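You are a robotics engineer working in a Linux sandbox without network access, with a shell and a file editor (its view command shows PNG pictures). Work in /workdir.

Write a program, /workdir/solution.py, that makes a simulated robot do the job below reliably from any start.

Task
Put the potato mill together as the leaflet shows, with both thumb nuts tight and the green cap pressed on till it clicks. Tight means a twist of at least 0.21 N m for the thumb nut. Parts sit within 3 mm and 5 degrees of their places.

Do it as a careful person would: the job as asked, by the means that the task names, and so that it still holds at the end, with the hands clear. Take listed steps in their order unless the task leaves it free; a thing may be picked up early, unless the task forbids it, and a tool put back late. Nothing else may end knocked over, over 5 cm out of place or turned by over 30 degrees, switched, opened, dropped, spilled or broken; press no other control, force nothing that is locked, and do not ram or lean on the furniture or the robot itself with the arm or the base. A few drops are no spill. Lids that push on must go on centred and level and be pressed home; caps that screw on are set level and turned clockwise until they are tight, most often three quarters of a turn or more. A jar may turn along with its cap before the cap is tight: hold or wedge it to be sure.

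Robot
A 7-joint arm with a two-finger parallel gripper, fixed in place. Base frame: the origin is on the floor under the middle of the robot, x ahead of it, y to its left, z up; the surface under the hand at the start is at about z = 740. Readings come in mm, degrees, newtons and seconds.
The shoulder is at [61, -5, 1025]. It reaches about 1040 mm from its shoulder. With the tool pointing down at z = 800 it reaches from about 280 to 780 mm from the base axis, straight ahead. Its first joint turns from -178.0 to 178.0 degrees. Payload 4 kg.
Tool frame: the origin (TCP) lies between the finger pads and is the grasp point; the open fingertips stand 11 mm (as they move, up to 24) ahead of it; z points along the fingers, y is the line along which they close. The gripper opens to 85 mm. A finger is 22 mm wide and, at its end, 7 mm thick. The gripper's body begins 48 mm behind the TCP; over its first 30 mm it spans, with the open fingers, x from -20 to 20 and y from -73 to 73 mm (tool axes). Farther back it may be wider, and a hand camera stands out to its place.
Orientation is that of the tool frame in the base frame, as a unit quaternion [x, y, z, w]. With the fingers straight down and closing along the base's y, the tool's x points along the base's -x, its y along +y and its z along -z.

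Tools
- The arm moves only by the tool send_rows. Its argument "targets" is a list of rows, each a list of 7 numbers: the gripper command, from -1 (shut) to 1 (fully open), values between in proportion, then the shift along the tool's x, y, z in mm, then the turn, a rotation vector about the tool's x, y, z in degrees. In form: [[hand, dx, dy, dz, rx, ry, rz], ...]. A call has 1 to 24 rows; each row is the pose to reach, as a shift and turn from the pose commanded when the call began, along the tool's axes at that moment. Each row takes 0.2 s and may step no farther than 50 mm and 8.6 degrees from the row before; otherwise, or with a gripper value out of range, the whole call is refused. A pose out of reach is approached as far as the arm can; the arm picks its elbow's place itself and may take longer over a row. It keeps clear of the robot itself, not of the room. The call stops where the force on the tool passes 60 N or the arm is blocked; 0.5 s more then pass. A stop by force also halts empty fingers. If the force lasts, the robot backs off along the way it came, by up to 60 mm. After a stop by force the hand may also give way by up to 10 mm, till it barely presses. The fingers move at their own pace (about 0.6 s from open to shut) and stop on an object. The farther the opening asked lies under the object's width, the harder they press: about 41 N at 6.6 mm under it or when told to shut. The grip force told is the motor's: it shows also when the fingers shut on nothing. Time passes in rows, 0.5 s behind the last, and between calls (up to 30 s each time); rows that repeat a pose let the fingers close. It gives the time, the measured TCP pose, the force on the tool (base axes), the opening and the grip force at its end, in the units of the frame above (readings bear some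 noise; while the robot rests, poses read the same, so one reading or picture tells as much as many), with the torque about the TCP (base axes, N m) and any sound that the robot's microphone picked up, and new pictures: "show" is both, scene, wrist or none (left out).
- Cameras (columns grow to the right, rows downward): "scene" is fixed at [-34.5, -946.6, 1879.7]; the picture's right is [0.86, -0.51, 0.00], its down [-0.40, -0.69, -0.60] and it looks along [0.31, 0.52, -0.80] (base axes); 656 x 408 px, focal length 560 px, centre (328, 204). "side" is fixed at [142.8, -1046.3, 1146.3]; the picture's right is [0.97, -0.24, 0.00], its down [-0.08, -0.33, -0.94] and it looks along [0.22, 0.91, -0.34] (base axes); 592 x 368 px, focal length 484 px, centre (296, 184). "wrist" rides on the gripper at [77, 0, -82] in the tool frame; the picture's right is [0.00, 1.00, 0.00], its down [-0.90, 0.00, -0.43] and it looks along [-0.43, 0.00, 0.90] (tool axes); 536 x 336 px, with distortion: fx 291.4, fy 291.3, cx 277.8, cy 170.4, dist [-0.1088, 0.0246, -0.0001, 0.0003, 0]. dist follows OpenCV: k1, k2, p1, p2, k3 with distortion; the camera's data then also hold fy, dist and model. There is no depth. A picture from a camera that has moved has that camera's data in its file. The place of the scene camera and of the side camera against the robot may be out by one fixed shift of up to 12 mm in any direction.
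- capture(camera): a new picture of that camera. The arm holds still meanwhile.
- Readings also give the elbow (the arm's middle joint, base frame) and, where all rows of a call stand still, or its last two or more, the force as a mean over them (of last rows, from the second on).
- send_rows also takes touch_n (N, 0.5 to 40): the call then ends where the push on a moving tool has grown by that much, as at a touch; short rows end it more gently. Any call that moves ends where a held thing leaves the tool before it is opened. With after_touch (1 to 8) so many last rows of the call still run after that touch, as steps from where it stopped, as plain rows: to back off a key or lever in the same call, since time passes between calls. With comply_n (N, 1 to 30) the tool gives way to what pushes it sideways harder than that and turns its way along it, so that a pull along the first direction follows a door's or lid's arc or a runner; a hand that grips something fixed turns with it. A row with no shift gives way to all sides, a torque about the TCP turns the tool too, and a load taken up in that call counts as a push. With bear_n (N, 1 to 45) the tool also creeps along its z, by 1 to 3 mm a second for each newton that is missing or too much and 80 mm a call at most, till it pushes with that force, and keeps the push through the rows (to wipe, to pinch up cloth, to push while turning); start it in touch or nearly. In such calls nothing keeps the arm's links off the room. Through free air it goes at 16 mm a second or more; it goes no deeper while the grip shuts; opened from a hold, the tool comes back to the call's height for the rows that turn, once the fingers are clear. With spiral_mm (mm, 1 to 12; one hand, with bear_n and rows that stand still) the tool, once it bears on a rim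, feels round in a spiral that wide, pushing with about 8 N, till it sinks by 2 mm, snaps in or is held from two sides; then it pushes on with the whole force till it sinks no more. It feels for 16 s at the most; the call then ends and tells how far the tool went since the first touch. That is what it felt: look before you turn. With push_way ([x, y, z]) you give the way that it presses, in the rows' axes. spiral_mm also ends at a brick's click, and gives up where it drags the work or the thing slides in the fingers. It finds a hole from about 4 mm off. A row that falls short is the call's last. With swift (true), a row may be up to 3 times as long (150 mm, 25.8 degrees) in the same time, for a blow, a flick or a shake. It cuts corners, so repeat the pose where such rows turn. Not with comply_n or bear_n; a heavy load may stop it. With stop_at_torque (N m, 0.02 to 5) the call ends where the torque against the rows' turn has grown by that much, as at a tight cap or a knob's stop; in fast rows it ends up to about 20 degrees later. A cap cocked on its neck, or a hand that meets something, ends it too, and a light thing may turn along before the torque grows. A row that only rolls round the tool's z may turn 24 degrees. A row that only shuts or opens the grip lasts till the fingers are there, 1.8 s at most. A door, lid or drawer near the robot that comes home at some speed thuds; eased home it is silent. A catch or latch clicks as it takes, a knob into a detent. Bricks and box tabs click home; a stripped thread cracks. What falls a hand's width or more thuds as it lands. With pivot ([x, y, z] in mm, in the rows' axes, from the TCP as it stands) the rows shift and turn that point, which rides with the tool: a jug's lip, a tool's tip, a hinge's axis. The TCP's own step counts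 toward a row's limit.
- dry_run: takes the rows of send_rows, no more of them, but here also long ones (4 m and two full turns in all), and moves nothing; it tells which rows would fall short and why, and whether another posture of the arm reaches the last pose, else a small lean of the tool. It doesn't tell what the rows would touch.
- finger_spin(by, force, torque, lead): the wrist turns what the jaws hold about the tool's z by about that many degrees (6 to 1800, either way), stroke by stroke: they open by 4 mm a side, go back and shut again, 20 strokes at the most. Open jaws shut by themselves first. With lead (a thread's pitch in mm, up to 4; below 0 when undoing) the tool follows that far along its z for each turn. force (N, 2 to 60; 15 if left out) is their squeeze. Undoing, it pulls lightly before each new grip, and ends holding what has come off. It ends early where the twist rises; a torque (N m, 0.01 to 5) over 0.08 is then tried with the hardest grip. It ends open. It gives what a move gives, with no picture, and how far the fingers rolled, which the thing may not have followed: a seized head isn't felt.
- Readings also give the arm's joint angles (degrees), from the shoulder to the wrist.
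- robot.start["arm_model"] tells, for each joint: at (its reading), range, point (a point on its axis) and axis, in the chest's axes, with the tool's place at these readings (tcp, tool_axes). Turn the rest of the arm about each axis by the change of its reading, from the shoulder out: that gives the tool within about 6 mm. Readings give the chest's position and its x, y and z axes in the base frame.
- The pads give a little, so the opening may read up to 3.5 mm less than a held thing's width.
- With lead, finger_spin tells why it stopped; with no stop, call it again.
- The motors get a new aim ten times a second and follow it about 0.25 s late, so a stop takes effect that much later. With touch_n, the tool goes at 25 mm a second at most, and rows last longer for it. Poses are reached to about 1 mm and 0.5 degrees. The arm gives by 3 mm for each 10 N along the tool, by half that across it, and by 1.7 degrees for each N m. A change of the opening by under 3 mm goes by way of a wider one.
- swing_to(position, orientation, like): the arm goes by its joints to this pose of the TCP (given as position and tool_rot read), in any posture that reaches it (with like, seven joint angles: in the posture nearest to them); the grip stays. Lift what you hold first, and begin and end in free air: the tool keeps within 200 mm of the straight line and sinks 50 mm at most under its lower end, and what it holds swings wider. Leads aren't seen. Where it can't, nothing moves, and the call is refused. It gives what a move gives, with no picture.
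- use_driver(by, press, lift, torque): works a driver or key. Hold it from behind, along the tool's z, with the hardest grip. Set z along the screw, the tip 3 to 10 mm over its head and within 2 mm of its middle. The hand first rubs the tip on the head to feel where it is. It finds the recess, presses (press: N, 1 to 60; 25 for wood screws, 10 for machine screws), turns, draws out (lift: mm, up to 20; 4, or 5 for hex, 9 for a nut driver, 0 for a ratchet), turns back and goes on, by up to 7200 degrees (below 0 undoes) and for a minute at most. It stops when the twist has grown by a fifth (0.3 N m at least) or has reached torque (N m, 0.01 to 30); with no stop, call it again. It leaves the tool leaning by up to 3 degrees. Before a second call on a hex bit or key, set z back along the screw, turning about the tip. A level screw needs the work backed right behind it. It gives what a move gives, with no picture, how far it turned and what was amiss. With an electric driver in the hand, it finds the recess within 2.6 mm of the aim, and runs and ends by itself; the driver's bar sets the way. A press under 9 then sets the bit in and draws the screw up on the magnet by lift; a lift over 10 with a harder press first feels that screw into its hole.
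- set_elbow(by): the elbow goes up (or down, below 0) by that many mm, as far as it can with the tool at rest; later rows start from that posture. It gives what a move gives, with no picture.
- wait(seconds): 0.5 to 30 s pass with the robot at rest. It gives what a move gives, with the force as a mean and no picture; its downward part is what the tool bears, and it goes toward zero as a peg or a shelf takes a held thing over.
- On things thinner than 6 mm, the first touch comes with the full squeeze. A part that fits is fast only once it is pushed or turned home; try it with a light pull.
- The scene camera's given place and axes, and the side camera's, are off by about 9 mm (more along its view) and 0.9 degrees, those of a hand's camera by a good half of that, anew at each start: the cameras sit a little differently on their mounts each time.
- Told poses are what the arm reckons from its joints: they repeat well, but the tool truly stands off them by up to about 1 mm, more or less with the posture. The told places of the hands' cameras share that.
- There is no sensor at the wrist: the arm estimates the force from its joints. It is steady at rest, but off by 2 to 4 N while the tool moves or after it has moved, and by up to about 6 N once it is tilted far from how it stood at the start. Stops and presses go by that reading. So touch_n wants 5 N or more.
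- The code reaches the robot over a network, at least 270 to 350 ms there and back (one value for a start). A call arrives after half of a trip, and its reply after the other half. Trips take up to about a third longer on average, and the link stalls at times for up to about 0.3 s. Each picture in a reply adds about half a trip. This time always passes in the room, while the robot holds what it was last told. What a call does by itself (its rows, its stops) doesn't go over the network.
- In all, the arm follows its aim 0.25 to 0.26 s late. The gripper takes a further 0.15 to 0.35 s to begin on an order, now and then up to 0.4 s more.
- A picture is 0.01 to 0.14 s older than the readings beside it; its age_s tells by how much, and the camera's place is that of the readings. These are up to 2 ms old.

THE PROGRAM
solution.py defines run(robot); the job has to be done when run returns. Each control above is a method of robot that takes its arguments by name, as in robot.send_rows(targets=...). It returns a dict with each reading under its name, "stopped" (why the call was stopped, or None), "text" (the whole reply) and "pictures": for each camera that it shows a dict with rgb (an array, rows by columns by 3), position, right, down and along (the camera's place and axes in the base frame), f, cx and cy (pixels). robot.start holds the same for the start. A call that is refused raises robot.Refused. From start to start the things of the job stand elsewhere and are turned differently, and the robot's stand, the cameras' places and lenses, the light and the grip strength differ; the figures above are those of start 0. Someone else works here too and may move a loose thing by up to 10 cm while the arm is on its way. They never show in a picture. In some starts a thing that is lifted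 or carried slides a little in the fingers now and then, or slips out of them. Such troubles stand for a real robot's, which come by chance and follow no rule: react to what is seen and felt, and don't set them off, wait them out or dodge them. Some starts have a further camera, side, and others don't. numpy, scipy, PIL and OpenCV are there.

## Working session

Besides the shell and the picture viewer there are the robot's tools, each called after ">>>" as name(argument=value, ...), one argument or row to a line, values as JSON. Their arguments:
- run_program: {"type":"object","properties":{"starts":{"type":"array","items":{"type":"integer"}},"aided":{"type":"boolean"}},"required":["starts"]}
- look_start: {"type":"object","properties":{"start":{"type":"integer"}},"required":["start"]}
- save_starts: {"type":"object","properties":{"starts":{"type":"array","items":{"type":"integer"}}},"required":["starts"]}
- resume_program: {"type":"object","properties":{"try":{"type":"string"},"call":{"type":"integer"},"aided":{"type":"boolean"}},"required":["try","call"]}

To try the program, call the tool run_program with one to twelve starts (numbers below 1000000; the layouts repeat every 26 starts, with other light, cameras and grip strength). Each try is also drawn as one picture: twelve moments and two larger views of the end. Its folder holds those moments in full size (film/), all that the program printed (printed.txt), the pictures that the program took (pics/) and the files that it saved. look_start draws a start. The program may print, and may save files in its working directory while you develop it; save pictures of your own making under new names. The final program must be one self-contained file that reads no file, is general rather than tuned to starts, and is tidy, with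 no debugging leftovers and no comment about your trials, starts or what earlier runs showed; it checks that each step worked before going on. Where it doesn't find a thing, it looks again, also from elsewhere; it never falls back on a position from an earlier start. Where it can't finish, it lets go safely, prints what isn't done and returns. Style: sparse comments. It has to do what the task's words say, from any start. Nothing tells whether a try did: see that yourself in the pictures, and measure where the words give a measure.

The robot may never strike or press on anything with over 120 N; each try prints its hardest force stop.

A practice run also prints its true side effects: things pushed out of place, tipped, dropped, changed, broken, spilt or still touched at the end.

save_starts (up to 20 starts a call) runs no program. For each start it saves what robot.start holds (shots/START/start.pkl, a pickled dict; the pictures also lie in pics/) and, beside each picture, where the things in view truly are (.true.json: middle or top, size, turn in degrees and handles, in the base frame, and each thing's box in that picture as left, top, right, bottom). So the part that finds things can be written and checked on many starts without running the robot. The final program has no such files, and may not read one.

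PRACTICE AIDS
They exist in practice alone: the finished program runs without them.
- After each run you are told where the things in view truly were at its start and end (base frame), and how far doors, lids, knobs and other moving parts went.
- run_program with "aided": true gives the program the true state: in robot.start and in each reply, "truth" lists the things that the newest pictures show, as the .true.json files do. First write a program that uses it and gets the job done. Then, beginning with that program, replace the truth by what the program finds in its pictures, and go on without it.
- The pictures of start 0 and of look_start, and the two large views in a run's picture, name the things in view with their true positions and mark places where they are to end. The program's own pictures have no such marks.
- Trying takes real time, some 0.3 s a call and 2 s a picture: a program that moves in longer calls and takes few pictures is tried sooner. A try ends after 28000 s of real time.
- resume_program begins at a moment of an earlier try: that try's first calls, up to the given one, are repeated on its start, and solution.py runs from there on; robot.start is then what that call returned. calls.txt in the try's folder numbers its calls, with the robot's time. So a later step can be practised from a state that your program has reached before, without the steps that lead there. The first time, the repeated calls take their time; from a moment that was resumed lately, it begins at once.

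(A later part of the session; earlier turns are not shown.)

```bash
cd /workdir; cat src/a_geom.py src/b_parts.py
```

```text
"""Assembles the potato mill. Lengths are in mm, angles in degrees, poses are 4x4 matrices."""
import collections
import copy
import itertools

import cv2
import numpy as np
from scipy import ndimage
from scipy.spatial import ConvexHull
from scipy.spatial.transform import Rotation

X, Y, Z = np.eye(3)
norm = np.linalg.norm


class Failed(Exception):
    pass


# ---------------------------------------------------------------- geometry

def unit(v):
    v = np.asarray(v, float)
    return v / (norm(v, axis=-1, keepdims=True) + 1e-12)


def turn(vec):
    return cv2.Rodrigues(np.radians(np.asarray(vec, float)))[0]


def turn_of(R):
    return Rotation.from_matrix(R).as_rotvec(degrees=True)


def rx(a):
    return turn([a, 0, 0])


def ry(a):
    return turn([0, a, 0])


def rz(a):
    return turn([0, 0, a])


def pose(p=(0, 0, 0), R=None):
    T = np.eye(4)
    T[:3, 3] = p
    if R is not None:
        T[:3, :3] = R
    return T


def inv(T):
    return pose(-T[:3, :3].T @ T[:3, 3], T[:3, :3].T)


def apply(T, P):
    return np.asarray(P, float) @ T[:3, :3].T + T[:3, 3]


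def shifted(T, d):
    return pose(d) @ T


def nudged(T, x):
    """T shifted by x[:3] and turned about its own origin by x[3:], in the outer axes."""
    return pose(T[:3, 3] + x[:3], turn(x[3:]) @ T[:3, :3])


def swung(T, point, vec):
    """T turned about a point."""
    return pose(point, turn(vec)) @ pose(-point) @ T


def bearing(v):
    return np.degrees(np.arctan2(v[1], v[0]))


def angle(a, b):
    return np.degrees(np.arccos(np.clip(unit(a) @ unit(b), -1, 1)))


def wrap(a, period=360):
    return (a + period / 2) % period - period / 2


def align(a, b):
    """The smallest turn that takes direction a to b."""
    axis = np.cross(a, b)
    return turn(unit(axis if norm(axis) > 1e-9 else np.cross(a, [.6, .8, 0])) * angle(a, b))


def spread(length, step, most=400):
    n = int(np.clip(length / step, 1, most))
    return (np.arange(n) + .5) / n


class Lathe:
    """A profile of (radius, height) points, turned about an upright axis."""

    def __init__(self, profile, x=0, y=0):
        p = np.array(profile, float)
        self.a, self.b, self.at = p[:-1], p[1:], x * X + y * Y
        way = unit(self.b - self.a)
        sharp = (way * np.roll(way, 1, 0)).sum(1) < .9
        self.rings = [r for r in np.vstack([self.a[sharp], p[-1:][:int(any(p[0] != p[-1]))]]) if r[0] > 0]
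        rise = np.where(self.b[:, 1] == self.a[:, 1], .005, self.b[:, 1] - self.a[:, 1])
        self.rise, self.slope = rise, (self.b[:, 0] - self.a[:, 0]) / rise

    def blocks(self, P, D, far):
        P = P - self.at
        r, k = self.a[:, 0] + self.slope * (P[:, 2:] - self.a[:, 1]), self.slope * D[:, 2:]
        a = (D[:, :2] ** 2).sum(1)[:, None] - k * k + 1e-12
        b = (P[:, :2] * D[:, :2]).sum(1)[:, None] - r * k
        disc = b * b - a * ((P[:, :2] ** 2).sum(1)[:, None] - r * r)
        t = (-b + np.sqrt(abs(disc)) * np.array([1, -1])[:, None, None]) / a
        s = (P[:, 2:] + t * D[:, 2:] - self.a[:, 1]) / self.rise
        return ((disc > 0) & (t > .4) & (t < far[:, None]) & (s >= 0) & (s <= 1)).any((0, 2))

    def edges(self, eye, step):
        P, T = [], []
        for r, z in self.rings:
            t = 2 * np.pi * spread(2 * np.pi * r, step, 70)
            P.append(np.c_[r * np.cos(t), r * np.sin(t), z + 0 * t])
            T.append(np.c_[-np.sin(t), np.cos(t), 0 * t])
        e = eye - self.at
        for a, b, k in zip(self.a, self.b, self.slope):
            c = (a[0] + k * (e[2] - a[1])) / (norm(e[:2]) + 1e-9)
            if abs(c) < .99 and norm(b - a) > step:
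                s = a + (b - a) * spread(norm(b - a), step, 30)[:, None]
                for t in np.arctan2(e[1], e[0]) + np.arccos(c) * np.array([1, -1]):
                    M = np.array([[np.cos(t), np.sin(t), 0], Z])
                    P.append(s @ M)
                    T.append(np.tile(unit(b - a) @ M, (len(s), 1)))
        return np.vstack(P) + self.at, np.vstack(T)

    def skin(self, step):
        out = []
        for a, b in zip(self.a, self.b):
            for r, z in np.linspace(a, b, int(norm(b - a) / step) + 2):
                t = 2 * np.pi * spread(2 * np.pi * r, min(step, r + .1))
                out.append(np.c_[r * np.cos(t), r * np.sin(t), z + 0 * t])
        return np.vstack(out) + self.at

    def covers(self, P):
        r = norm((P - self.at)[:, :2], axis=1)
        z = np.r_[self.a[:, 1], self.b[:, 1]]
        return (r < self.a[:, 0].max() - .2) & (P[:, 2] > z.min() - .1) & (P[:, 2] < z.max() + .1)


class Hub(Lathe):
    """Stands on a face of its own colour, against which its far side does not show."""

    def edges(self, eye, step):
        P, T = super().edges(eye, step)
        keep = (P[:, :2] @ unit(eye[:2]) > 0) | (norm(P[:, :2], axis=1) < self.a[:, 0].mean())
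        return P[keep], T[keep]


class Box:
    def __init__(self, centre, size, R=None, rounding=0):
        self.T, self.half, self.rounding = pose(centre, R), np.array(size) / 2, rounding

    def local(self, P):
        return (P - self.T[:3, 3]) @ self.T[:3, :3]

    def blocks(self, P, D, far):
        P, D = self.local(P), D @ self.T[:3, :3] + 1e-12
        half = self.half - .45 * self.rounding
        t0, t1 = (-half - P) / D, (half - P) / D
        return np.minimum(np.maximum(t0, t1).min(1), far) > np.maximum(np.minimum(t0, t1).max(1), 0) + .2

    def edges(self, eye, step):
        P, T = [], []
        for i, u, v in itertools.product(range(3), (-1, 1), (-1, 1)):
            s = 2 * spread(2 * self.half[i], step, 40) - 1
            edge = np.roll(np.c_[s, u + 0 * s, v + 0 * s], i, 1) * (self.half - self.rounding)
            if self.rounding:
                out = unit(np.cross(np.eye(3)[i], self.local(eye) - edge))
                facing = np.sign(out * np.roll([0, u, v], i)).sum(1, keepdims=True)
                edge += self.rounding * out * np.trunc(facing / 2)
            P.append(edge)
            T.append(np.tile(self.T[:3, i], (len(s), 1)))
        return apply(self.T, np.vstack(P)), np.vstack(T)

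    def skin(self, step):
        axes = [np.linspace(-h, h, int(2 * h / step) + 2) for h in self.half]
        P = np.stack(np.meshgrid(*axes), -1).reshape(-1, 3)
        return apply(self.T, P[(abs(P) > self.half - 1e-6).any(1)])

    def covers(self, P):
        return (abs(self.local(P)) < self.half + .1).all(1)

    def gap(self, P):
        d = abs(self.local(P)) - self.half
        return norm(np.maximum(d, 0), axis=1) + np.minimum(d.max(1), 0)


class Shape:
    """`vivid` is how much more colour counts than brightness at its edges."""

    def __init__(self, *solids, vivid=1):
        self.solids, self.vivid = solids, vivid
        self.cloud = np.vstack([s.skin(5) for s in solids])
        self.middle = (self.cloud.min(0) + self.cloud.max(0)) / 2
        self.radius = norm(self.cloud - self.middle, axis=1).max()

    def hides(self, P, eye):
        return np.any([s.blocks(P, unit(eye - P), norm(eye - P, axis=1)) for s in self.solids], 0)

    def edges(self, eye, step):
        """Points and tangents of the edges and outlines that show from eye."""
        found = []
        for s in self.solids:
            P, T = s.edges(eye, step)
            keep = ~np.any([o.covers(P) & (o is not s) for o in self.solids], 0)
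            found.append(np.c_[P, T][keep])
        found = np.vstack(found)
        found = found[~self.hides(found[:, :3], eye)]
        return found[:, :3], found[:, 3:]


def tube(outer, bore, height, bevel=1., x=0, z=0):
    top = z + height
    inside = [(bore, top - bevel), (bore, z + bevel)] if bevel else []
    return Lathe([(bore + bevel, z), (outer, z), (outer, top), (bore + bevel, top), *inside, (bore + bevel, z)], x)


def rod(radius, low, high, x=0, y=0):
    return Lathe([(0, low), (radius, low), (radius, high), (0, high)], x, y)


# ---------------------------------------------------------------- the hand

DOWN = np.diag([-1., 1, -1])
CAMERA = pose([76.8, 0, -81.6], np.array([[0, 1, 0], [-.9026, 0, -.4303], [-.4303, 0, .9026]]).T)


def fingertip(width):
    return np.sqrt(57.15 ** 2 - (width / 2 - 5.2) ** 2) - 32.9


def hand_spans(width):
    """Lowest and highest corner of the boxes that hold the hand's +y half, fingers first."""
    y, z = width / 2, fingertip(width)
    return np.array([[(-11, y, z - 38), (11, y + 7.5, z)],
                     [(-7, y, z - 38), (7, y + 9, z - 14)],
                     [(-13, y, z - 50), (13, y + 15, z - 39)],
                     [(-21, y, z - 66), (21, y + 34, z - 47)],
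                     [(-22, 0, -100), (22, 74, -47)],
                     [(-40, 0, -150), (40, 45, -73)],
                     [(-64, 0, -117), (103, 20, -73)],
                     [(28, 0, -167), (82, 48, -133)],
                     [(-50, 0, -350), (50, 50, -140)]], float)


def fingers(width):
    """What the hand camera sees of them."""
    pieces = [((3.7, -20.5), (23, 8, 35), 0), ((9, -27), (16, 9, 38), 0), ((8, -57), (30, 16, 38), 0),
              ((30, -66), (28, 50, 20), -40)]
    return Shape(*[Box([0, k * (width / 2 + y), fingertip(width) + z], size, rx(k * slant))
                   for (y, z), size, slant in pieces for k in (1, -1)])


# ---------------------------------------------------------------- the parts

TABLE = 740.
POST = 94.
ROUND = [pose(R=rz(a)) for a in range(0, 360, 15)]
HALVES = [pose(), pose(R=rz(180))]
LEANS = (0, 12, -12, 24, -24, 36, -36, 48, -48)


class Grip:
    """The tool's pose on a part, with the fingertips `depth` beyond the point `at`."""

    def __init__(self, at, width, depth, lean=0, roll=0, yaw=0, cost=0., spare=14):
        R = rx(roll) @ ry(lean) @ DOWN
        self.T = pose(R=rz(yaw)) @ pose(at - R[:, 2] * (fingertip(width) - depth), R)
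        self.at, self.width, self.open = rz(yaw) @ at, width, width + spare
        self.lean, self.cost = lean, cost + abs(wrap(lean, 180)) / 12

    def narrowed(self):
        """The same for tight places, with the fingers opened less and not as deep."""
        grip = copy.copy(self)
        grip.T, grip.open, grip.cost = self.T @ pose(-1.5 * Z), self.open - 7, self.cost + 7
        return grip


def grips_at(at, width, depth, yaws=(0,), leans=LEANS, **more):
    """Grips at several leans, each with the fingers' lowest corner `depth` under `at`."""
    return [Grip(np.array(at, float), width, (depth - 11 * abs(np.sin(a))) / np.cos(a), np.degrees(a), yaw=yaw, **more)
            for a in np.radians(leans) for yaw in yaws]


def tipping_grips(height, width, yaws=(0,), leans=(45, -45)):
    """Slanted grips that clear the table whether the part stands or lies."""
    return [Grip(height * Z, width, -.5, lean, yaw=yaw, cost=2) for lean in leans for yaw in yaws]


def side_grips(height, width, depth, yaws=(0,), leans=LEANS[:5], cost=0):
    """Grips from above on a part that lies on its side."""
    return [Grip(height * Z, width, depth - abs(off) / 5.5, side + off, yaw=yaw, cost=cost + abs(off) / 12 - 5)
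            for side in (90, -90) for off in leans for yaw in yaws]


def end_grips(length, width):
    """Grips on the two ends of a round part that lies on its side."""
    return [Grip(length / 2 * Z, length, width / 2 - up, roll=roll, cost=9 + up) for roll in (90, -90) for up in (3, 6)]


def sleeve_grips(length, width):
    height = length - min(10, .3 * length)
    return (grips_at(height * Z, width, 13) + tipping_grips(height, width) + side_grips(length / 2, width, 7)
            + side_grips(length - 8, width, 7, leans=LEANS[:7], cost=9) + end_grips(length, width))


def knob_grips(height, width, depth, top):
    """For a squat part, which may also lie on its side or its head; the slanted ones just clear the table each way."""
    grips = grips_at(height * Z, width, depth, leans=LEANS[:5]) + grips_at(height * Z, width, depth, leans=LEANS[5:7], cost=9)
    grips += side_grips(height, width, 7) + [Grip(height * Z, width, 2.5, 180)]
    for lean in (36, 45, 54, 126, 135, 144):
        sin, cos = np.sin(np.radians(lean)), abs(np.cos(np.radians(lean)))
        reach = (width / 2 - 1.8 - 11 * cos) / sin
        up = 1.8 + 11 * sin + reach * cos
        grips += [Grip((up if lean < 90 else top - up) * Z, width, reach, k * lean, cost=2) for k in (1, -1)]
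    return grips + end_grips(top, width)


def rim_grips(radius, height, slant, yaws=(0,), cost=0):
    return [g for k in (1, -1) for g in grips_at([0, k * radius, height], 3, 11, k * np.array(yaws), LEANS[:7],
                                                 roll=-k * slant, cost=cost, spare=17)]


# Colour tests on the logs of brightness (l), red over green (a) and green over blue (b), all 0 for the table.
TINTS = {
    "red": lambda l, a, b: (a > .25) & (b < .45 * a),
    "green": lambda l, a, b: a < -.12,
    "brass": lambda l, a, b: (b > .18) & (a < .55 * b) | (l > .2) & (a < .01) & (b > .05),
    "cream": lambda l, a, b: (b > .08) & (b < .42) & (a < .68 * b) & (l > -1.4),
    "wood": lambda l, a, b: (a > .14) & (b > .8 * a) & (b < 1.9 * a),
    "black": lambda l, a, b: (l < -.65) & (a < .2 - .08 * l) & (b < .15 - .08 * l) | (l < -2) & (a < .75),
    "grey": lambda l, a, b: (abs(a) < .15) & (abs(b) < .09) & (l > -1.6),
    "paper": lambda l, a, b: (b > .025) & (b < .12) & (l > -.6),
}


class Kind:
    """`turns` are the poses that leave a part looking the same, `rests` the tilts (about x) at which it can lie."""

    def __init__(self, name, tint, shape, turns=(pose(),), grips=(), rests=(), flips=False, roll=0):
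        self.name, self.tint, self.shape, self.turns, self.roll = name, tint, shape, turns, roll
        self.grips = [*grips, *(g.narrowed() for g in grips)]
        self.height, self.rests = shape.cloud[:, 2].max(), (0, *rests)
        self.flips = [pose(), pose(self.height * Z, rx(180))][:1 + flips]

    def lying(self, spot, tilt, yaw):
        """The pose with the part's middle over a spot on a surface."""
        R = rz(yaw) @ rx(tilt) @ rz(self.roll * (tilt != 0))
        return pose(spot - R @ self.shape.middle * [1, 1, 0] - (self.shape.cloud @ R[2]).min() * Z, R)

    def yaws(self, tilt, step):
        if tilt % 180 == 0 and self.turns is ROUND:
            return [0]
        same = len(self.flips) > 1 or tilt % 180 == 0 and self.turns is HALVES
        return np.arange(0, 180 if same else 360, step)


FINE = range(0, 180, 10)
BASE = Kind("base", "red", Shape(
    Box(11 * Z, [234.5, 139.5, 14], rounding=3.7), tube(50, 46.3, 6.3, 0, z=18), rod(2, 0, 4),
    *[Lathe([(4, 18), (4, 160), (3, 162), (0, 162)], x) for x in (POST, -POST)]), HALVES)
BLACK = Kind("black sleeve", "black", Shape(tube(10, 4.4, 60)), ROUND, sleeve_grips(60, 20), [90], True)
CREAM = Kind("cream sleeve", "cream", Shape(tube(10, 4.4, 52), vivid=3.5), ROUND, sleeve_grips(52, 20), [90], True)
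COLLAR = Kind("brass collar", "brass", Shape(tube(11.25, 6.2, 24)), ROUND, sleeve_grips(24, 22.4), [90], True)
BOWL = Kind("bowl", "grey", Shape(
    Lathe([(0, 0), (41, 0), (57, 28.6), (60, 52), (57.5, 52), (54.3, 29.4), (38.8, 3.3), (0, 3.3)])),
    ROUND, rim_grips(57.8, 45, 7.3), [180])
HOPPER = Kind("hopper", "grey", Shape(
    Lathe([(39.5, 0), (50, 0), (50, 10), (69, 52), (65.5, 52), (47.8, 10), (47.8, 4), (39.5, 4), (39.5, 0)]),
    *[s for k in (1, -1) for s in (tube(13, 4.7, 8, 1.2, k * POST), Box([k * 68, 0, 4], [36, 20, 8]))]),
    HALVES, rim_grips(64, 45, 24, (45, 60))  # These keep an ear in the camera's view.
    + rim_grips(64, 45, 24, (-30, 30), 1.5) + rim_grips(64, 45, 24, (-60, -45, -15, 0, 15), 4))
SIEVE = Kind("sieve disc", "grey", Shape(tube(46, 4.4, 3, 0), tube(11, 4.4, 16, 1.6, z=3)), ROUND,
             grips_at(13 * Z, 22, 8))
SPINDLE = Kind("spindle", "grey", Shape(
    Lathe([(0, 0), (3, 0), (4, 2), (4, 16.3), (0, 16.3)]), rod(11.9, 16.3, 28.2), rod(5.9, 28.2, 69.5),
    Box(76.4 * Z, [7.8, 7.8, 13.8]), Lathe([(0, 83.3), (3, 83.3), (3, 93.5), (2.1, 95), (0, 95)]),
    *[Box([k * 27.5, 0, 13.3], [28.2, 29.4, 2.3], rx(k * 42.4)) for k in (1, -1)]),
    HALVES, grips_at(55 * Z, 12, 13, FINE) + tipping_grips(41, 12, FINE[7:12], (45, -45, 51, -51))
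    + side_grips(43, 12, 6, FINE[7:12]) + side_grips(57, 12, 4, FINE[7:12]), [97.8], roll=-2)
BRIDGE = Kind("bridge", "red", Shape(
    tube(17, 6.6, 12, 1.8),
    *[s for k in (1, -1) for s in (tube(14, 4.5, 12, 1.8, k * POST), Box([k * 48, 0, 6], [72, 17, 12]))]),
    HALVES, grips_at([42, 0, 6], 17, 4) + grips_at([-42, 0, 6], 17, 4, cost=2)
    + grips_at(6 * Z, 34, 4, (30, -30, 45, -45), cost=4), flips=True)
NUT = Kind("thumb nut", "brass", Shape(
    Hub([(4.3, 0), (8.5, 0), (8.5, 4.4), (4.3, 4.4), (4.3, 0)]), tube(14.6, 4.3, 10.6, z=4.4)),
    ROUND, knob_grips(10, 29, 7, 15), [180, 90])
CRANK = Kind("crank", "grey", Shape(
    Box(7 * Z, [21.5, 21.5, 14]), Box(14.1 * Z, [9.7, 9.7, .1]), Box(5 * Z, [104, 12, 10]), rod(10.7, 0, 17, -52),
    Lathe([(0, 0), (8.8, 0), (8.8, 14), (6.3, 26), (10.9, 39.5), (6, 50), (0, 50)], 52)),
    grips=grips_at(7 * Z, 21.5, 5) + grips_at(7 * Z, 21.5, 5, (180,), cost=1.5)
    + [Grip(rz(-a) @ [52, 0, 39.5], 21.8, 0, lean, yaw=a, cost=22) for a in (90, -90) for lean in (38, -38, 52, -52)]
    + [g for roll in (90, -90) for g in grips_at(7 * Z, 14, 7, (0, 180), LEANS[:5], roll=roll, cost=2)],
    rests=[90, -90])
CAP = Kind("cap", "green", Shape(Lathe([(0, 12), (3.2, 12), (3.2, 0), (9.85, 0), (9.85, 15), (8.5, 17), (4, 18), (0, 18)])),
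           ROUND, knob_grips(9, 20, 6.5, 18), [180, 90])
STAND = Kind("parts stand", "wood", Shape(
    Box(5 * Z, [200, 125, 10]), Lathe([(9.5, 10), (9.5, 23), (4.4, 23), (4.4, 10)], -44.5, -27),
    *[rod(3.4, 10, 32, x, 37.5) for x in (-75, -25, 25, 75)]))
LEAFLET = Kind("leaflet", "paper", Shape(
    Box([0, -19, 132.7], [420, 3, 301], rx(-29)), Box([0, -27.3, 121.4], [408, .1, 264.5], rx(-29)),
    Box([152.7, -73.5, 38.8], [93, .1, 55.5], rx(-29)), Box([0, 45, 65], [4, 100, 130])))


# The height of the surfaces on which other things can lie.
DECKS = {STAND: 10, BRIDGE: 12, BASE: 18, BOWL: 3.3, SIEVE: 3}


class Thing:
    def __init__(self, kind, T):
        self.kind, self.shape, self.T, self.placed = kind, kind.shape, T, False

    def cloud(self):
        return apply(self.T, self.shape.cloud)

    def middle(self):
        return apply(self.T, self.shape.middle)

    def neighbours(self, things):
        return [(t.shape, t.T) for t in things
                if t is not self and norm(t.middle() - self.middle()) < t.shape.radius + self.shape.radius + 90]

    def upright(self):
        return max((self.T @ F)[2, 2] for F in self.kind.flips) > .9

    def leeway(self, mm):
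        """How far each shift and turn may be off for a thing at rest."""
        return [mm, mm, 0, 0, 0, 0 if self.kind.turns is ROUND and abs(self.T[2, 2]) > .99 else mm]
```

```bash
cd /workdir; cat src/c_view.py src/d_plan.py
```

```text
# ---------------------------------------------------------------- pictures and model fitting

class View:
    """One picture. `told` is the camera's pose as read, `mount` the correction found for it."""

    def __init__(self, pic, mount=None):
        self.rgb = cv2.GaussianBlur(np.asarray(pic["rgb"], np.float32), (0, 0), .6)
        R = Rotation.from_matrix(np.c_[pic["right"], pic["down"], pic["along"]]).as_matrix()
        self.told = pose(pic["position"], R)
        self.T = self.told if mount is None else self.told @ mount
        self.f = np.array([pic["f"], pic.get("fy", pic["f"])])
        self.centre = np.array([pic["cx"], pic["cy"]])
        self.dist = np.array(pic.get("dist", np.zeros(5)))
        self.size = np.array(self.rgb.shape[1::-1])
        self.blockers = []

    def pixels(self, P, T=None):
        C = apply(inv(self.T if T is None else T), P)
        xy = np.clip(C[..., :2] / np.maximum(C[..., 2:], 1), -1.6, 1.6)
        x, y, (k1, k2, p1, p2) = xy[..., :1], xy[..., 1:], self.dist[:4]
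        r = x * x + y * y
        xy = xy * (1 + k1 * r + k2 * r * r + 2 * (p1 * y + p2 * x)) + r * [p2, p1]
        return xy * self.f + self.centre

    def inside(self, uv, margin=3):
        return ((uv > margin) & (uv < self.size - 1 - margin)).all(-1)

    def sample(self, image, uv):
        if not uv.size:
            return np.zeros(uv.shape[:-1] + image.shape[2:])
        out = cv2.remap(image, np.float32(uv).reshape(len(uv), -1, 2), None, cv2.INTER_LINEAR,
                        borderMode=cv2.BORDER_REPLICATE)
        return out.reshape(uv.shape[:-1] + image.shape[2:])

    def clear(self):
        """1 where the fingers leave the picture free."""
        mask = np.ones(self.rgb.shape[:2], np.float32)
        for shape, T in self.blockers:
            for solid in shape.solids:
                cv2.fillConvexPoly(mask, cv2.convexHull(np.int32(self.pixels(apply(T, solid.skin(20))))), 0)
        return mask

    def shows(self, P, others=()):
        ok = self.inside(self.pixels(P))
        for shape, T in [*self.blockers, *others]:
            if ok.any():
                ok[ok] = ~shape.hides(apply(inv(T), P[ok]), apply(inv(T), self.T[:3, 3]))
        return ok

    def outline(self, shape, T, others=(), spacing=2.5):
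        """Visible edge points of a shape (in its own frame) and their normals in the picture."""
        eye = apply(inv(T), self.T[:3, 3])
        P, way = shape.edges(eye, spacing * norm(eye - shape.middle) / self.f[0])
        keep = self.shows(apply(T, P), others)
        P, way = P[keep], way[keep]
        d = self.pixels(apply(T, P + .1 * way)) - self.pixels(apply(T, P))
        return P, unit(d) @ [[0, 1], [-1, 0]]

    def match(self, shape, T, reach, others=()):
        """For each edge point, the picture's edge within `reach` pixels of it and its weight."""
        P, n = self.outline(shape, T, others)
        uv = self.pixels(apply(T, P))
        s = np.arange(-np.ceil(reach) - 1, np.ceil(reach) + 1.1, .5)
        line = uv[:, None] + s[:, None] * n[:, None]
        side = (n @ [[0, 1], [-1, 0]])[:, None]
        rgb = sum(self.sample(self.rgb, line + k * side) for k in (-1, 0, 1)) / 3
        g = rgb[:, 2:] - rgb[:, :-2]
        g = norm(g + (shape.vivid - 1) * (g - g.mean(2, keepdims=True)), axis=2)
        lo, mid, hi = g[:, :-2], g[:, 1:-1], g[:, 2:]
        contrast = mid / np.sqrt(rgb[:, 2:-2].sum(2) + 30)
        strength = np.where((mid >= lo) & (mid > hi) & (contrast > .17), contrast / (contrast + .5), 0)
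        i = np.arange(len(P)), (strength * np.exp(-(s[2:-2] / reach) ** 2)).argmax(1)
        off = s[2:-2][i[1]] + .25 * (hi[i] - lo[i]) / np.maximum(2 * mid[i] - lo[i] - hi[i], 1e-6)
        return P, n, uv + np.clip(off, -reach - 1, reach + 1)[:, None] * n, strength[i]

    def support(self, shape, T, others=(), tolerance=1.):
        """How many edge points show, and how many of them the picture bears out."""
        P, n, uv, w = self.match(shape, T, 2, others)
        near = abs(((self.pixels(apply(T, P)) - uv) * n).sum(1)) < tolerance
        return np.array([len(P), (near & (w > 0)).sum()])


def descend(misfit, x, weight, leeway, scale):
    """Robust Gauss-Newton steps; each x stays near 0 as far as its leeway says."""
    for _ in range(2):
        r = misfit(x)
        J = np.stack([(misfit(x + d) - r) / .01 for d in .01 * np.eye(len(x))], 1)
        for _ in range(2):
            w = weight / (1 + (r / scale) ** 2)
            step = -np.linalg.solve(J.T * w @ J + np.diag(leeway ** -2.), J.T @ (w * r) + x / leeway ** 2)
            x, r = x + step, r + J @ step
    return x


def fit(shape, T, views, leeway, reaches=(3, 2, 1.5, 1.2), others=(), frame=np.eye(3)):
    """Moves T onto the edges. `leeway` is that of each shift and turn in `frame` (0: fixed)."""
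    leeway = np.array(leeway, float)
    axes = np.kron(np.eye(2), frame)[:, leeway > 0]
    x = np.zeros(axes.shape[1])
    for reach in reaches:
        seen = [(v, *v.match(shape, nudged(T, axes @ x), reach, others)) for v in views]

        def misfit(x):
            M = nudged(T, axes @ x)
            return np.hstack([((v.pixels(apply(M, P)) - uv) * n).sum(1) for v, P, n, uv, _ in seen])

        x = descend(misfit, x, np.hstack([s[4] for s in seen]), leeway[leeway > 0], .4 * reach)
    return nudged(T, axes @ x)


def calibrate(views, things, mount, reaches):
    """Adjusts the hand camera's mount and the things' places together, so that all views agree."""
    def posed(i, x):
        dx, dy, yaw = x[6 + 3 * i:9 + 3 * i]
        return nudged(things[i].T, np.array([dx, dy, 0, 0, 0, yaw]))

    x = np.zeros(6 + 3 * len(things))
    leeway = np.array([4, 4, 4, .7, .7, .7] + [8, 8, 4] * len(things))
    for reach in reaches:
        seen = [(v, i, *v.match(t.shape, posed(i, x), reach)) for v in views for i, t in enumerate(things)
                if v.inside(v.pixels(t.middle()), -60)]

        def misfit(x):
            M, T = mount @ nudged(np.eye(4), x[:6]), [posed(i, x) for i in range(len(things))]
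            return np.hstack([((v.pixels(apply(T[i], P), v.told @ M) - uv) * n).sum(1) for v, i, P, n, uv, _ in seen])

        x = descend(misfit, x, np.hstack([s[-1] for s in seen]), leeway, .4 * reach)
        for v in views:
            v.T = v.told @ mount @ nudged(np.eye(4), x[:6])
    for i, t in enumerate(things):
        t.T = posed(i, x)
    return mount @ nudged(np.eye(4), x[:6])


# ---------------------------------------------------------------- reach and clearance

SHOULDER = np.array([60, 0, 1025.])
UPPER_ARM, FOREARM, WRIST = 420.8, 314.3, 309.5
MAST = np.array([-55, 167, 0.])
TRUNK = np.vstack([rod(50, 740, 1100).skin(12) + SHOULDER * X, rod(36, 740, 1500).skin(12) + MAST])


def forward(q):
    """Elbow, wrist and tool pose at joint angles q."""
    R = rz(q[0]) @ ry(q[1])
    elbow = SHOULDER + UPPER_ARM * R[:, 2]
    R = R @ rz(-q[2]) @ ry(q[3])
    wrist = elbow + FOREARM * R[:, 2]
    R = R @ rz(-q[4]) @ ry(q[5]) @ rz(180 - q[6])
    return elbow, wrist, pose(wrist + WRIST * R[:, 2], R)


def mast_gap(elbow, wrist):
    s = np.linspace(0, 1, 12)[:, None]
    P = np.vstack([SHOULDER + s * (elbow - SHOULDER), elbow + s * (wrist - elbow)])
    return norm((P - MAST)[:, :2], axis=1).min()


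def posture(T):
    """Elbow-up joint angles for a tool pose, the elbow swung aside only for the mast; None if out of reach."""
    W = T[:3, 3] - WRIST * T[:3, 2] - SHOULDER
    if not 255 < norm(W) < 727:
        return None
    ahead = bearing(W)
    for j1 in np.arange(min(ahead, 95), min(ahead, 95) - 31, -5):
        a, b, c = rz(-j1) @ W
        k = (UPPER_ARM ** 2 + a * a + b * b + c * c - FOREARM ** 2) / (2 * UPPER_ARM * np.hypot(a, c))
        if k > .999:
            return None
        j2 = 90 - np.degrees(np.arctan2(c, a) + np.arccos(k))
        elbow = SHOULDER + UPPER_ARM * (rz(j1) @ ry(j2))[:, 2]
        if mast_gap(elbow, SHOULDER + W) < 100:
            continue
        f = ry(-j2) @ [a, b, c] - UPPER_ARM * Z
        j3, j4 = -bearing(f), angle(f, Z)
        M = (rz(j1) @ ry(j2) @ rz(-j3) @ ry(j4)).T @ T[:3, :3] @ rz(180)
        sign = 1 if M[0, 2] > 0 else -1
        q = np.array([j1, j2, j3, j4, -bearing(sign * M[:2, 2]), sign * angle(M[:, 2], Z),
                      -bearing(sign * M[2, :2] * [-1, 1])])
        return q if abs(q[2]) < 85 and abs(q[5]) < 112 and abs(q[6]) < 135 else None


def strain(T):
    """How awkward a tool pose is for the arm."""
    q = posture(T)
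    if q is None:
        return np.inf
    return (abs(q[6]) / 90) ** 3 + (q[4] / 50) ** 2 + np.clip(28 - q[5], 0, 30) / 5 + max(0, 28 - q[3]) / 5


def hand_gap(T, width, cloud, sweep=0, margin=4):
    """The least distance of the hand from the table and the cloud, less a margin for all but the fingers."""
    spans = hand_spans(width)
    spans[:, 0, 2] -= sweep
    extra = np.r_[0, 1, np.full(len(spans) - 2, margin)]
    up = T[2, :3]
    table = (np.minimum(spans[:, 0] * up, spans[:, 1] * up)[:, ::2].sum(1) - spans[:, 1, 1] * abs(up[1])
             + T[2, 3] - TABLE - extra).min()
    P = apply(inv(T), cloud)
    P[:, 1] = abs(P[:, 1])
    P = P[(P[:, 1] < 110) & (abs(P[:, 0] - 20) < 120) & (P[:, 2] < 55), None]
    d = np.maximum(spans[:, 0] - P, P - spans[:, 1])
    gaps = norm(np.maximum(d, 0), axis=2) + np.minimum(d.max(2), 0) - extra
    return gaps.min(initial=30) if table > .8 else -9


def backed(T, by):
    return T @ pose(-by * Z)


def standoff(T):
    """How far back from T the hand begins its approach; 0 if that is out of reach."""
    return next((by for by in (60, 45, 32) if posture(backed(T, by)) is not None), 0)


def between(A, B, s):
    return pose(A[:3, 3] + s * (B[:3, 3] - A[:3, 3]), A[:3, :3] @ turn(s * turn_of(A[:3, :3].T @ B[:3, :3])))


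def steps(A, B, shift, spin):
    n = int(max(norm(B[:3, 3] - A[:3, 3]) / shift, norm(turn_of(A[:3, :3].T @ B[:3, :3])) / spin)) + 1
    return [between(A, B, (i + 1) / n) for i in range(n)]


class Room:
    """What the hand has to keep clear of while it handles `thing`. The outline is known to have no walls in it."""

    def __init__(self, things, outline, thing=None):
        self.cloud = np.vstack([TRUNK] + [t.cloud() for t in things if t is not thing])
        self.sides = ConvexHull(outline[:, :2]).equations if things else np.zeros((1, 3))
        self.middle = outline.mean(0)

    def near(self, p):
        return self.cloud[norm(self.cloud - p, axis=1) < 420]

    def overhang(self, T):
        """How far the hand stands out over the outline."""
        P = apply(T, [(103, 0, -95), (-64, 0, -95), (0, 74, -70), (0, -74, -70), (50, 0, -350), (-50, 0, -350),
                      (0, 50, -350), (0, -50, -350)])
        return max(0, (P[:, :2] @ self.sides[:, :2].T + self.sides[:, 2]).max())

    def gap(self, T, width, load=None):
        """`load` is a carried thing, posed in the tool's frame."""
        gap = hand_gap(T, width, self.cloud)
        if load:
            box = Box(load.shape.middle, np.ptp(load.shape.cloud, axis=0))
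            gap = min(gap, box.gap(apply(inv(T @ load.T), self.cloud)).min())
        return gap

    def line_gap(self, A, B, width, load):
        path = steps(A, B, 20, 8)
        return min(self.gap(T, width, load) for T in path) if all(posture(T) is not None for T in path) else -99

    def free_spots(self, kind, outline):
        """The roomiest spots of the table within an outline of places where things have stood."""
        sides = ConvexHull(outline[:, :2]).equations
        xs, ys = (np.arange(a, b, 30) for a, b in zip(outline.min(0)[:2], outline.max(0)[:2]))
        spots = [np.array([x, y, TABLE]) for x in xs for y in ys if (sides @ [x, y, 1]).max() < -kind.shape.radius]
        tall = .6 * np.minimum(self.cloud[:, 2] - TABLE, 150)

        def worth(p):
            free = (norm((self.cloud - p)[:, :2], axis=1) - tall).min() - kind.shape.radius
            return min(free, 70) - abs(norm((p - SHOULDER)[:2]) - 500) / 6 if free > 5 else -np.inf

        chosen = []
        for p in sorted(spots, key=worth, reverse=True):
            if len(chosen) < 3 and worth(p) > -np.inf and all(norm(p - c) > 80 for c in chosen):
                chosen.append(p)
        return chosen

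    def aloft(self, T, width, load, height):
        """A pose over T, drawn in towards the robot if need be, with hand and load above `height`."""
        low = apply(T @ load.T, load.shape.cloud)[:, 2].min() if load else T[2, 3] - 30
        if low > height:
            return T
        inward, best = unit((SHOULDER - T[:3, 3]) * [1, 1, 0]), (-np.inf, T)
        for pull in (0, 25, -25, 50, -50, 80, 120, 160, 210):
            up = shifted(T, (height - low) * Z + pull * inward)
            gap = self.line_gap(T, up, width, load)
            best = max(best, (min(gap, 12) - abs(pull) / 60, up), key=lambda b: b[0])
            if gap > 12:
                break
        return best[1]


def hull(P):
    return P[ConvexHull(P[:, :2]).vertices]


def cheapest(options, limit, penalty):
    """The best of (cost, value) options once penalty(value) is added, if under the limit."""
    best = None
    for cost, value in sorted(options, key=lambda o: o[0]):
        if cost >= limit:
            break
        cost += penalty(value)
        if cost < limit:
            limit, best = cost, (cost, value)
    return best


Plan = collections.namedtuple("Plan", "cost thing grip start goal release")


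def plan_transfer(thing, goals, rise, room, slide=0, shunned=()):
    """The best grip, and the part's poses before and after, to bring it down from `rise` over one of the goals.

    The part may be let go up to `slide` above its goal. Returns None if no grip serves for both ends.
    """
    kind, best, limit = thing.kind, None, 60
    starts = [thing.T @ F @ S for F in kind.flips for S in kind.turns]
    at_start, at_goal = room.near(thing.T[:3, 3]), room.near(goals[0][:3, 3])

    def crowding(T, gap):
        return np.inf if gap < .4 else np.interp(gap, [0, 2, 7, 20], [24, 14, 3, 0]) + max(0, room.overhang(T) - 50) / 8

    def facing(poses):
        """Those at which the hand comes from above, with the fingers about level."""
        return [P for P in poses if P[2, :3] @ grip.T[:3, 2] < -.55 and abs(P[2, :3] @ grip.T[:3, 1]) < .45]

    def pick_penalty(start):
        T = start @ grip.T
        if any(norm(T - S) < 3 and norm((T - S)[:3, :3]) < .1 for S in shunned):
            return np.inf
        by = standoff(T)
        if not by or posture(shifted(T, 35 * Z)) is None:
            return np.inf
        gap = hand_gap(T, grip.open, at_start, 60)
        if -3 < gap < .4:
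            return 16 + (60 - by) / 3 + crowding(T, hand_gap(T, grip.open, at_start, 60, 1))
        return (60 - by) / 3 + crowding(T, gap)

    def release_height(goal):
        for up in np.arange(0, slide + 1, 8):
            gap = min(hand_gap(shifted(goal @ grip.T, h * Z), grip.open, at_goal, 20) for h in (up, up + 25))
            if gap > (2 if up + 8 > slide else 6):
                return up, gap
        return 0, -1

    def place_penalty(goal):
        up, gap = release_height(goal)
        return up / 16 + crowding(goal @ grip.T, gap) + strain(shifted(goal @ grip.T, rise * Z))

    for grip in sorted(kind.grips, key=lambda g: g.cost):
        if grip.cost >= limit:
            break
        if not facing(starts) or not facing(goals):
            continue
        if hand_gap(shifted(grip.T, 2000 * Z), grip.open, kind.shape.cloud + 2000 * Z, 60) < 1:
            continue
        pick = cheapest([(strain(S @ grip.T), S) for S in facing(starts)], limit - grip.cost, pick_penalty)
        place = pick and cheapest([(strain(G @ grip.T), G) for G in facing(goals)], limit - grip.cost - pick[0],
                                  place_penalty)
        if place:
            limit = grip.cost + pick[0] + place[0]
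            best = Plan(limit, thing, grip, pick[1], place[1], release_height(place[1])[0])
    return best


def plan_setting_down(thing, spot, room, shunned=()):
    """Ways to bring a part to a spot on the table: standing, or else lying so that it can be stood up from there."""
    kind = thing.kind
    choices = [[kind.lying(spot, 0, yaw) for yaw in range(0, 360, 15)]]
    if not thing.upright():
        homeward = bearing(SHOULDER - spot) + 90
        choices += [[kind.lying(spot, tilt, homeward + yaw) @ S for S in kind.turns]
                    for tilt in kind.rests[:0:-1] for yaw in (0, 50, -50, 100, -100)]
    return filter(None, (plan_transfer(thing, goals, 35, room, 0, shunned) for goals in choices))


def hemmed(thing, room, shunned=()):
    """What it costs just to take a part up and put it back."""
    plan = plan_transfer(thing, [thing.T @ S for S in thing.kind.turns], 35, room, 0, shunned)
    return plan.cost if plan else np.inf


def plan_stroke(nut, room):
    """The widest swing of the hand round a nut, as a grip and its tool poses in the tightening sense."""
    cloud, options = room.near(nut.T[:3, 3]), []
    for grip in nut.kind.grips[:7]:
        ring = [nut.T @ pose(R=rz(-a)) @ grip.T for a in range(0, 360, 8)]
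        costs = np.array([strain(T) if hand_gap(T, grip.open, cloud) > 1.5 else np.inf for T in ring])
        stride = 1 if grip.lean else 2
        for first, length in itertools.product(range(len(ring)), range(3, 12)):
            run = (first + np.arange(stride * length + 1)) % len(ring)
            if costs[run].max() < 5:
                options.append((len(run) - abs(grip.lean) / 4 - costs[run].mean(), grip, [ring[i] for i in run[::stride]]))
    if not options:
        raise Failed("the hand has no room to turn it")
    return max(options, key=lambda o: o[0])[1:]
```

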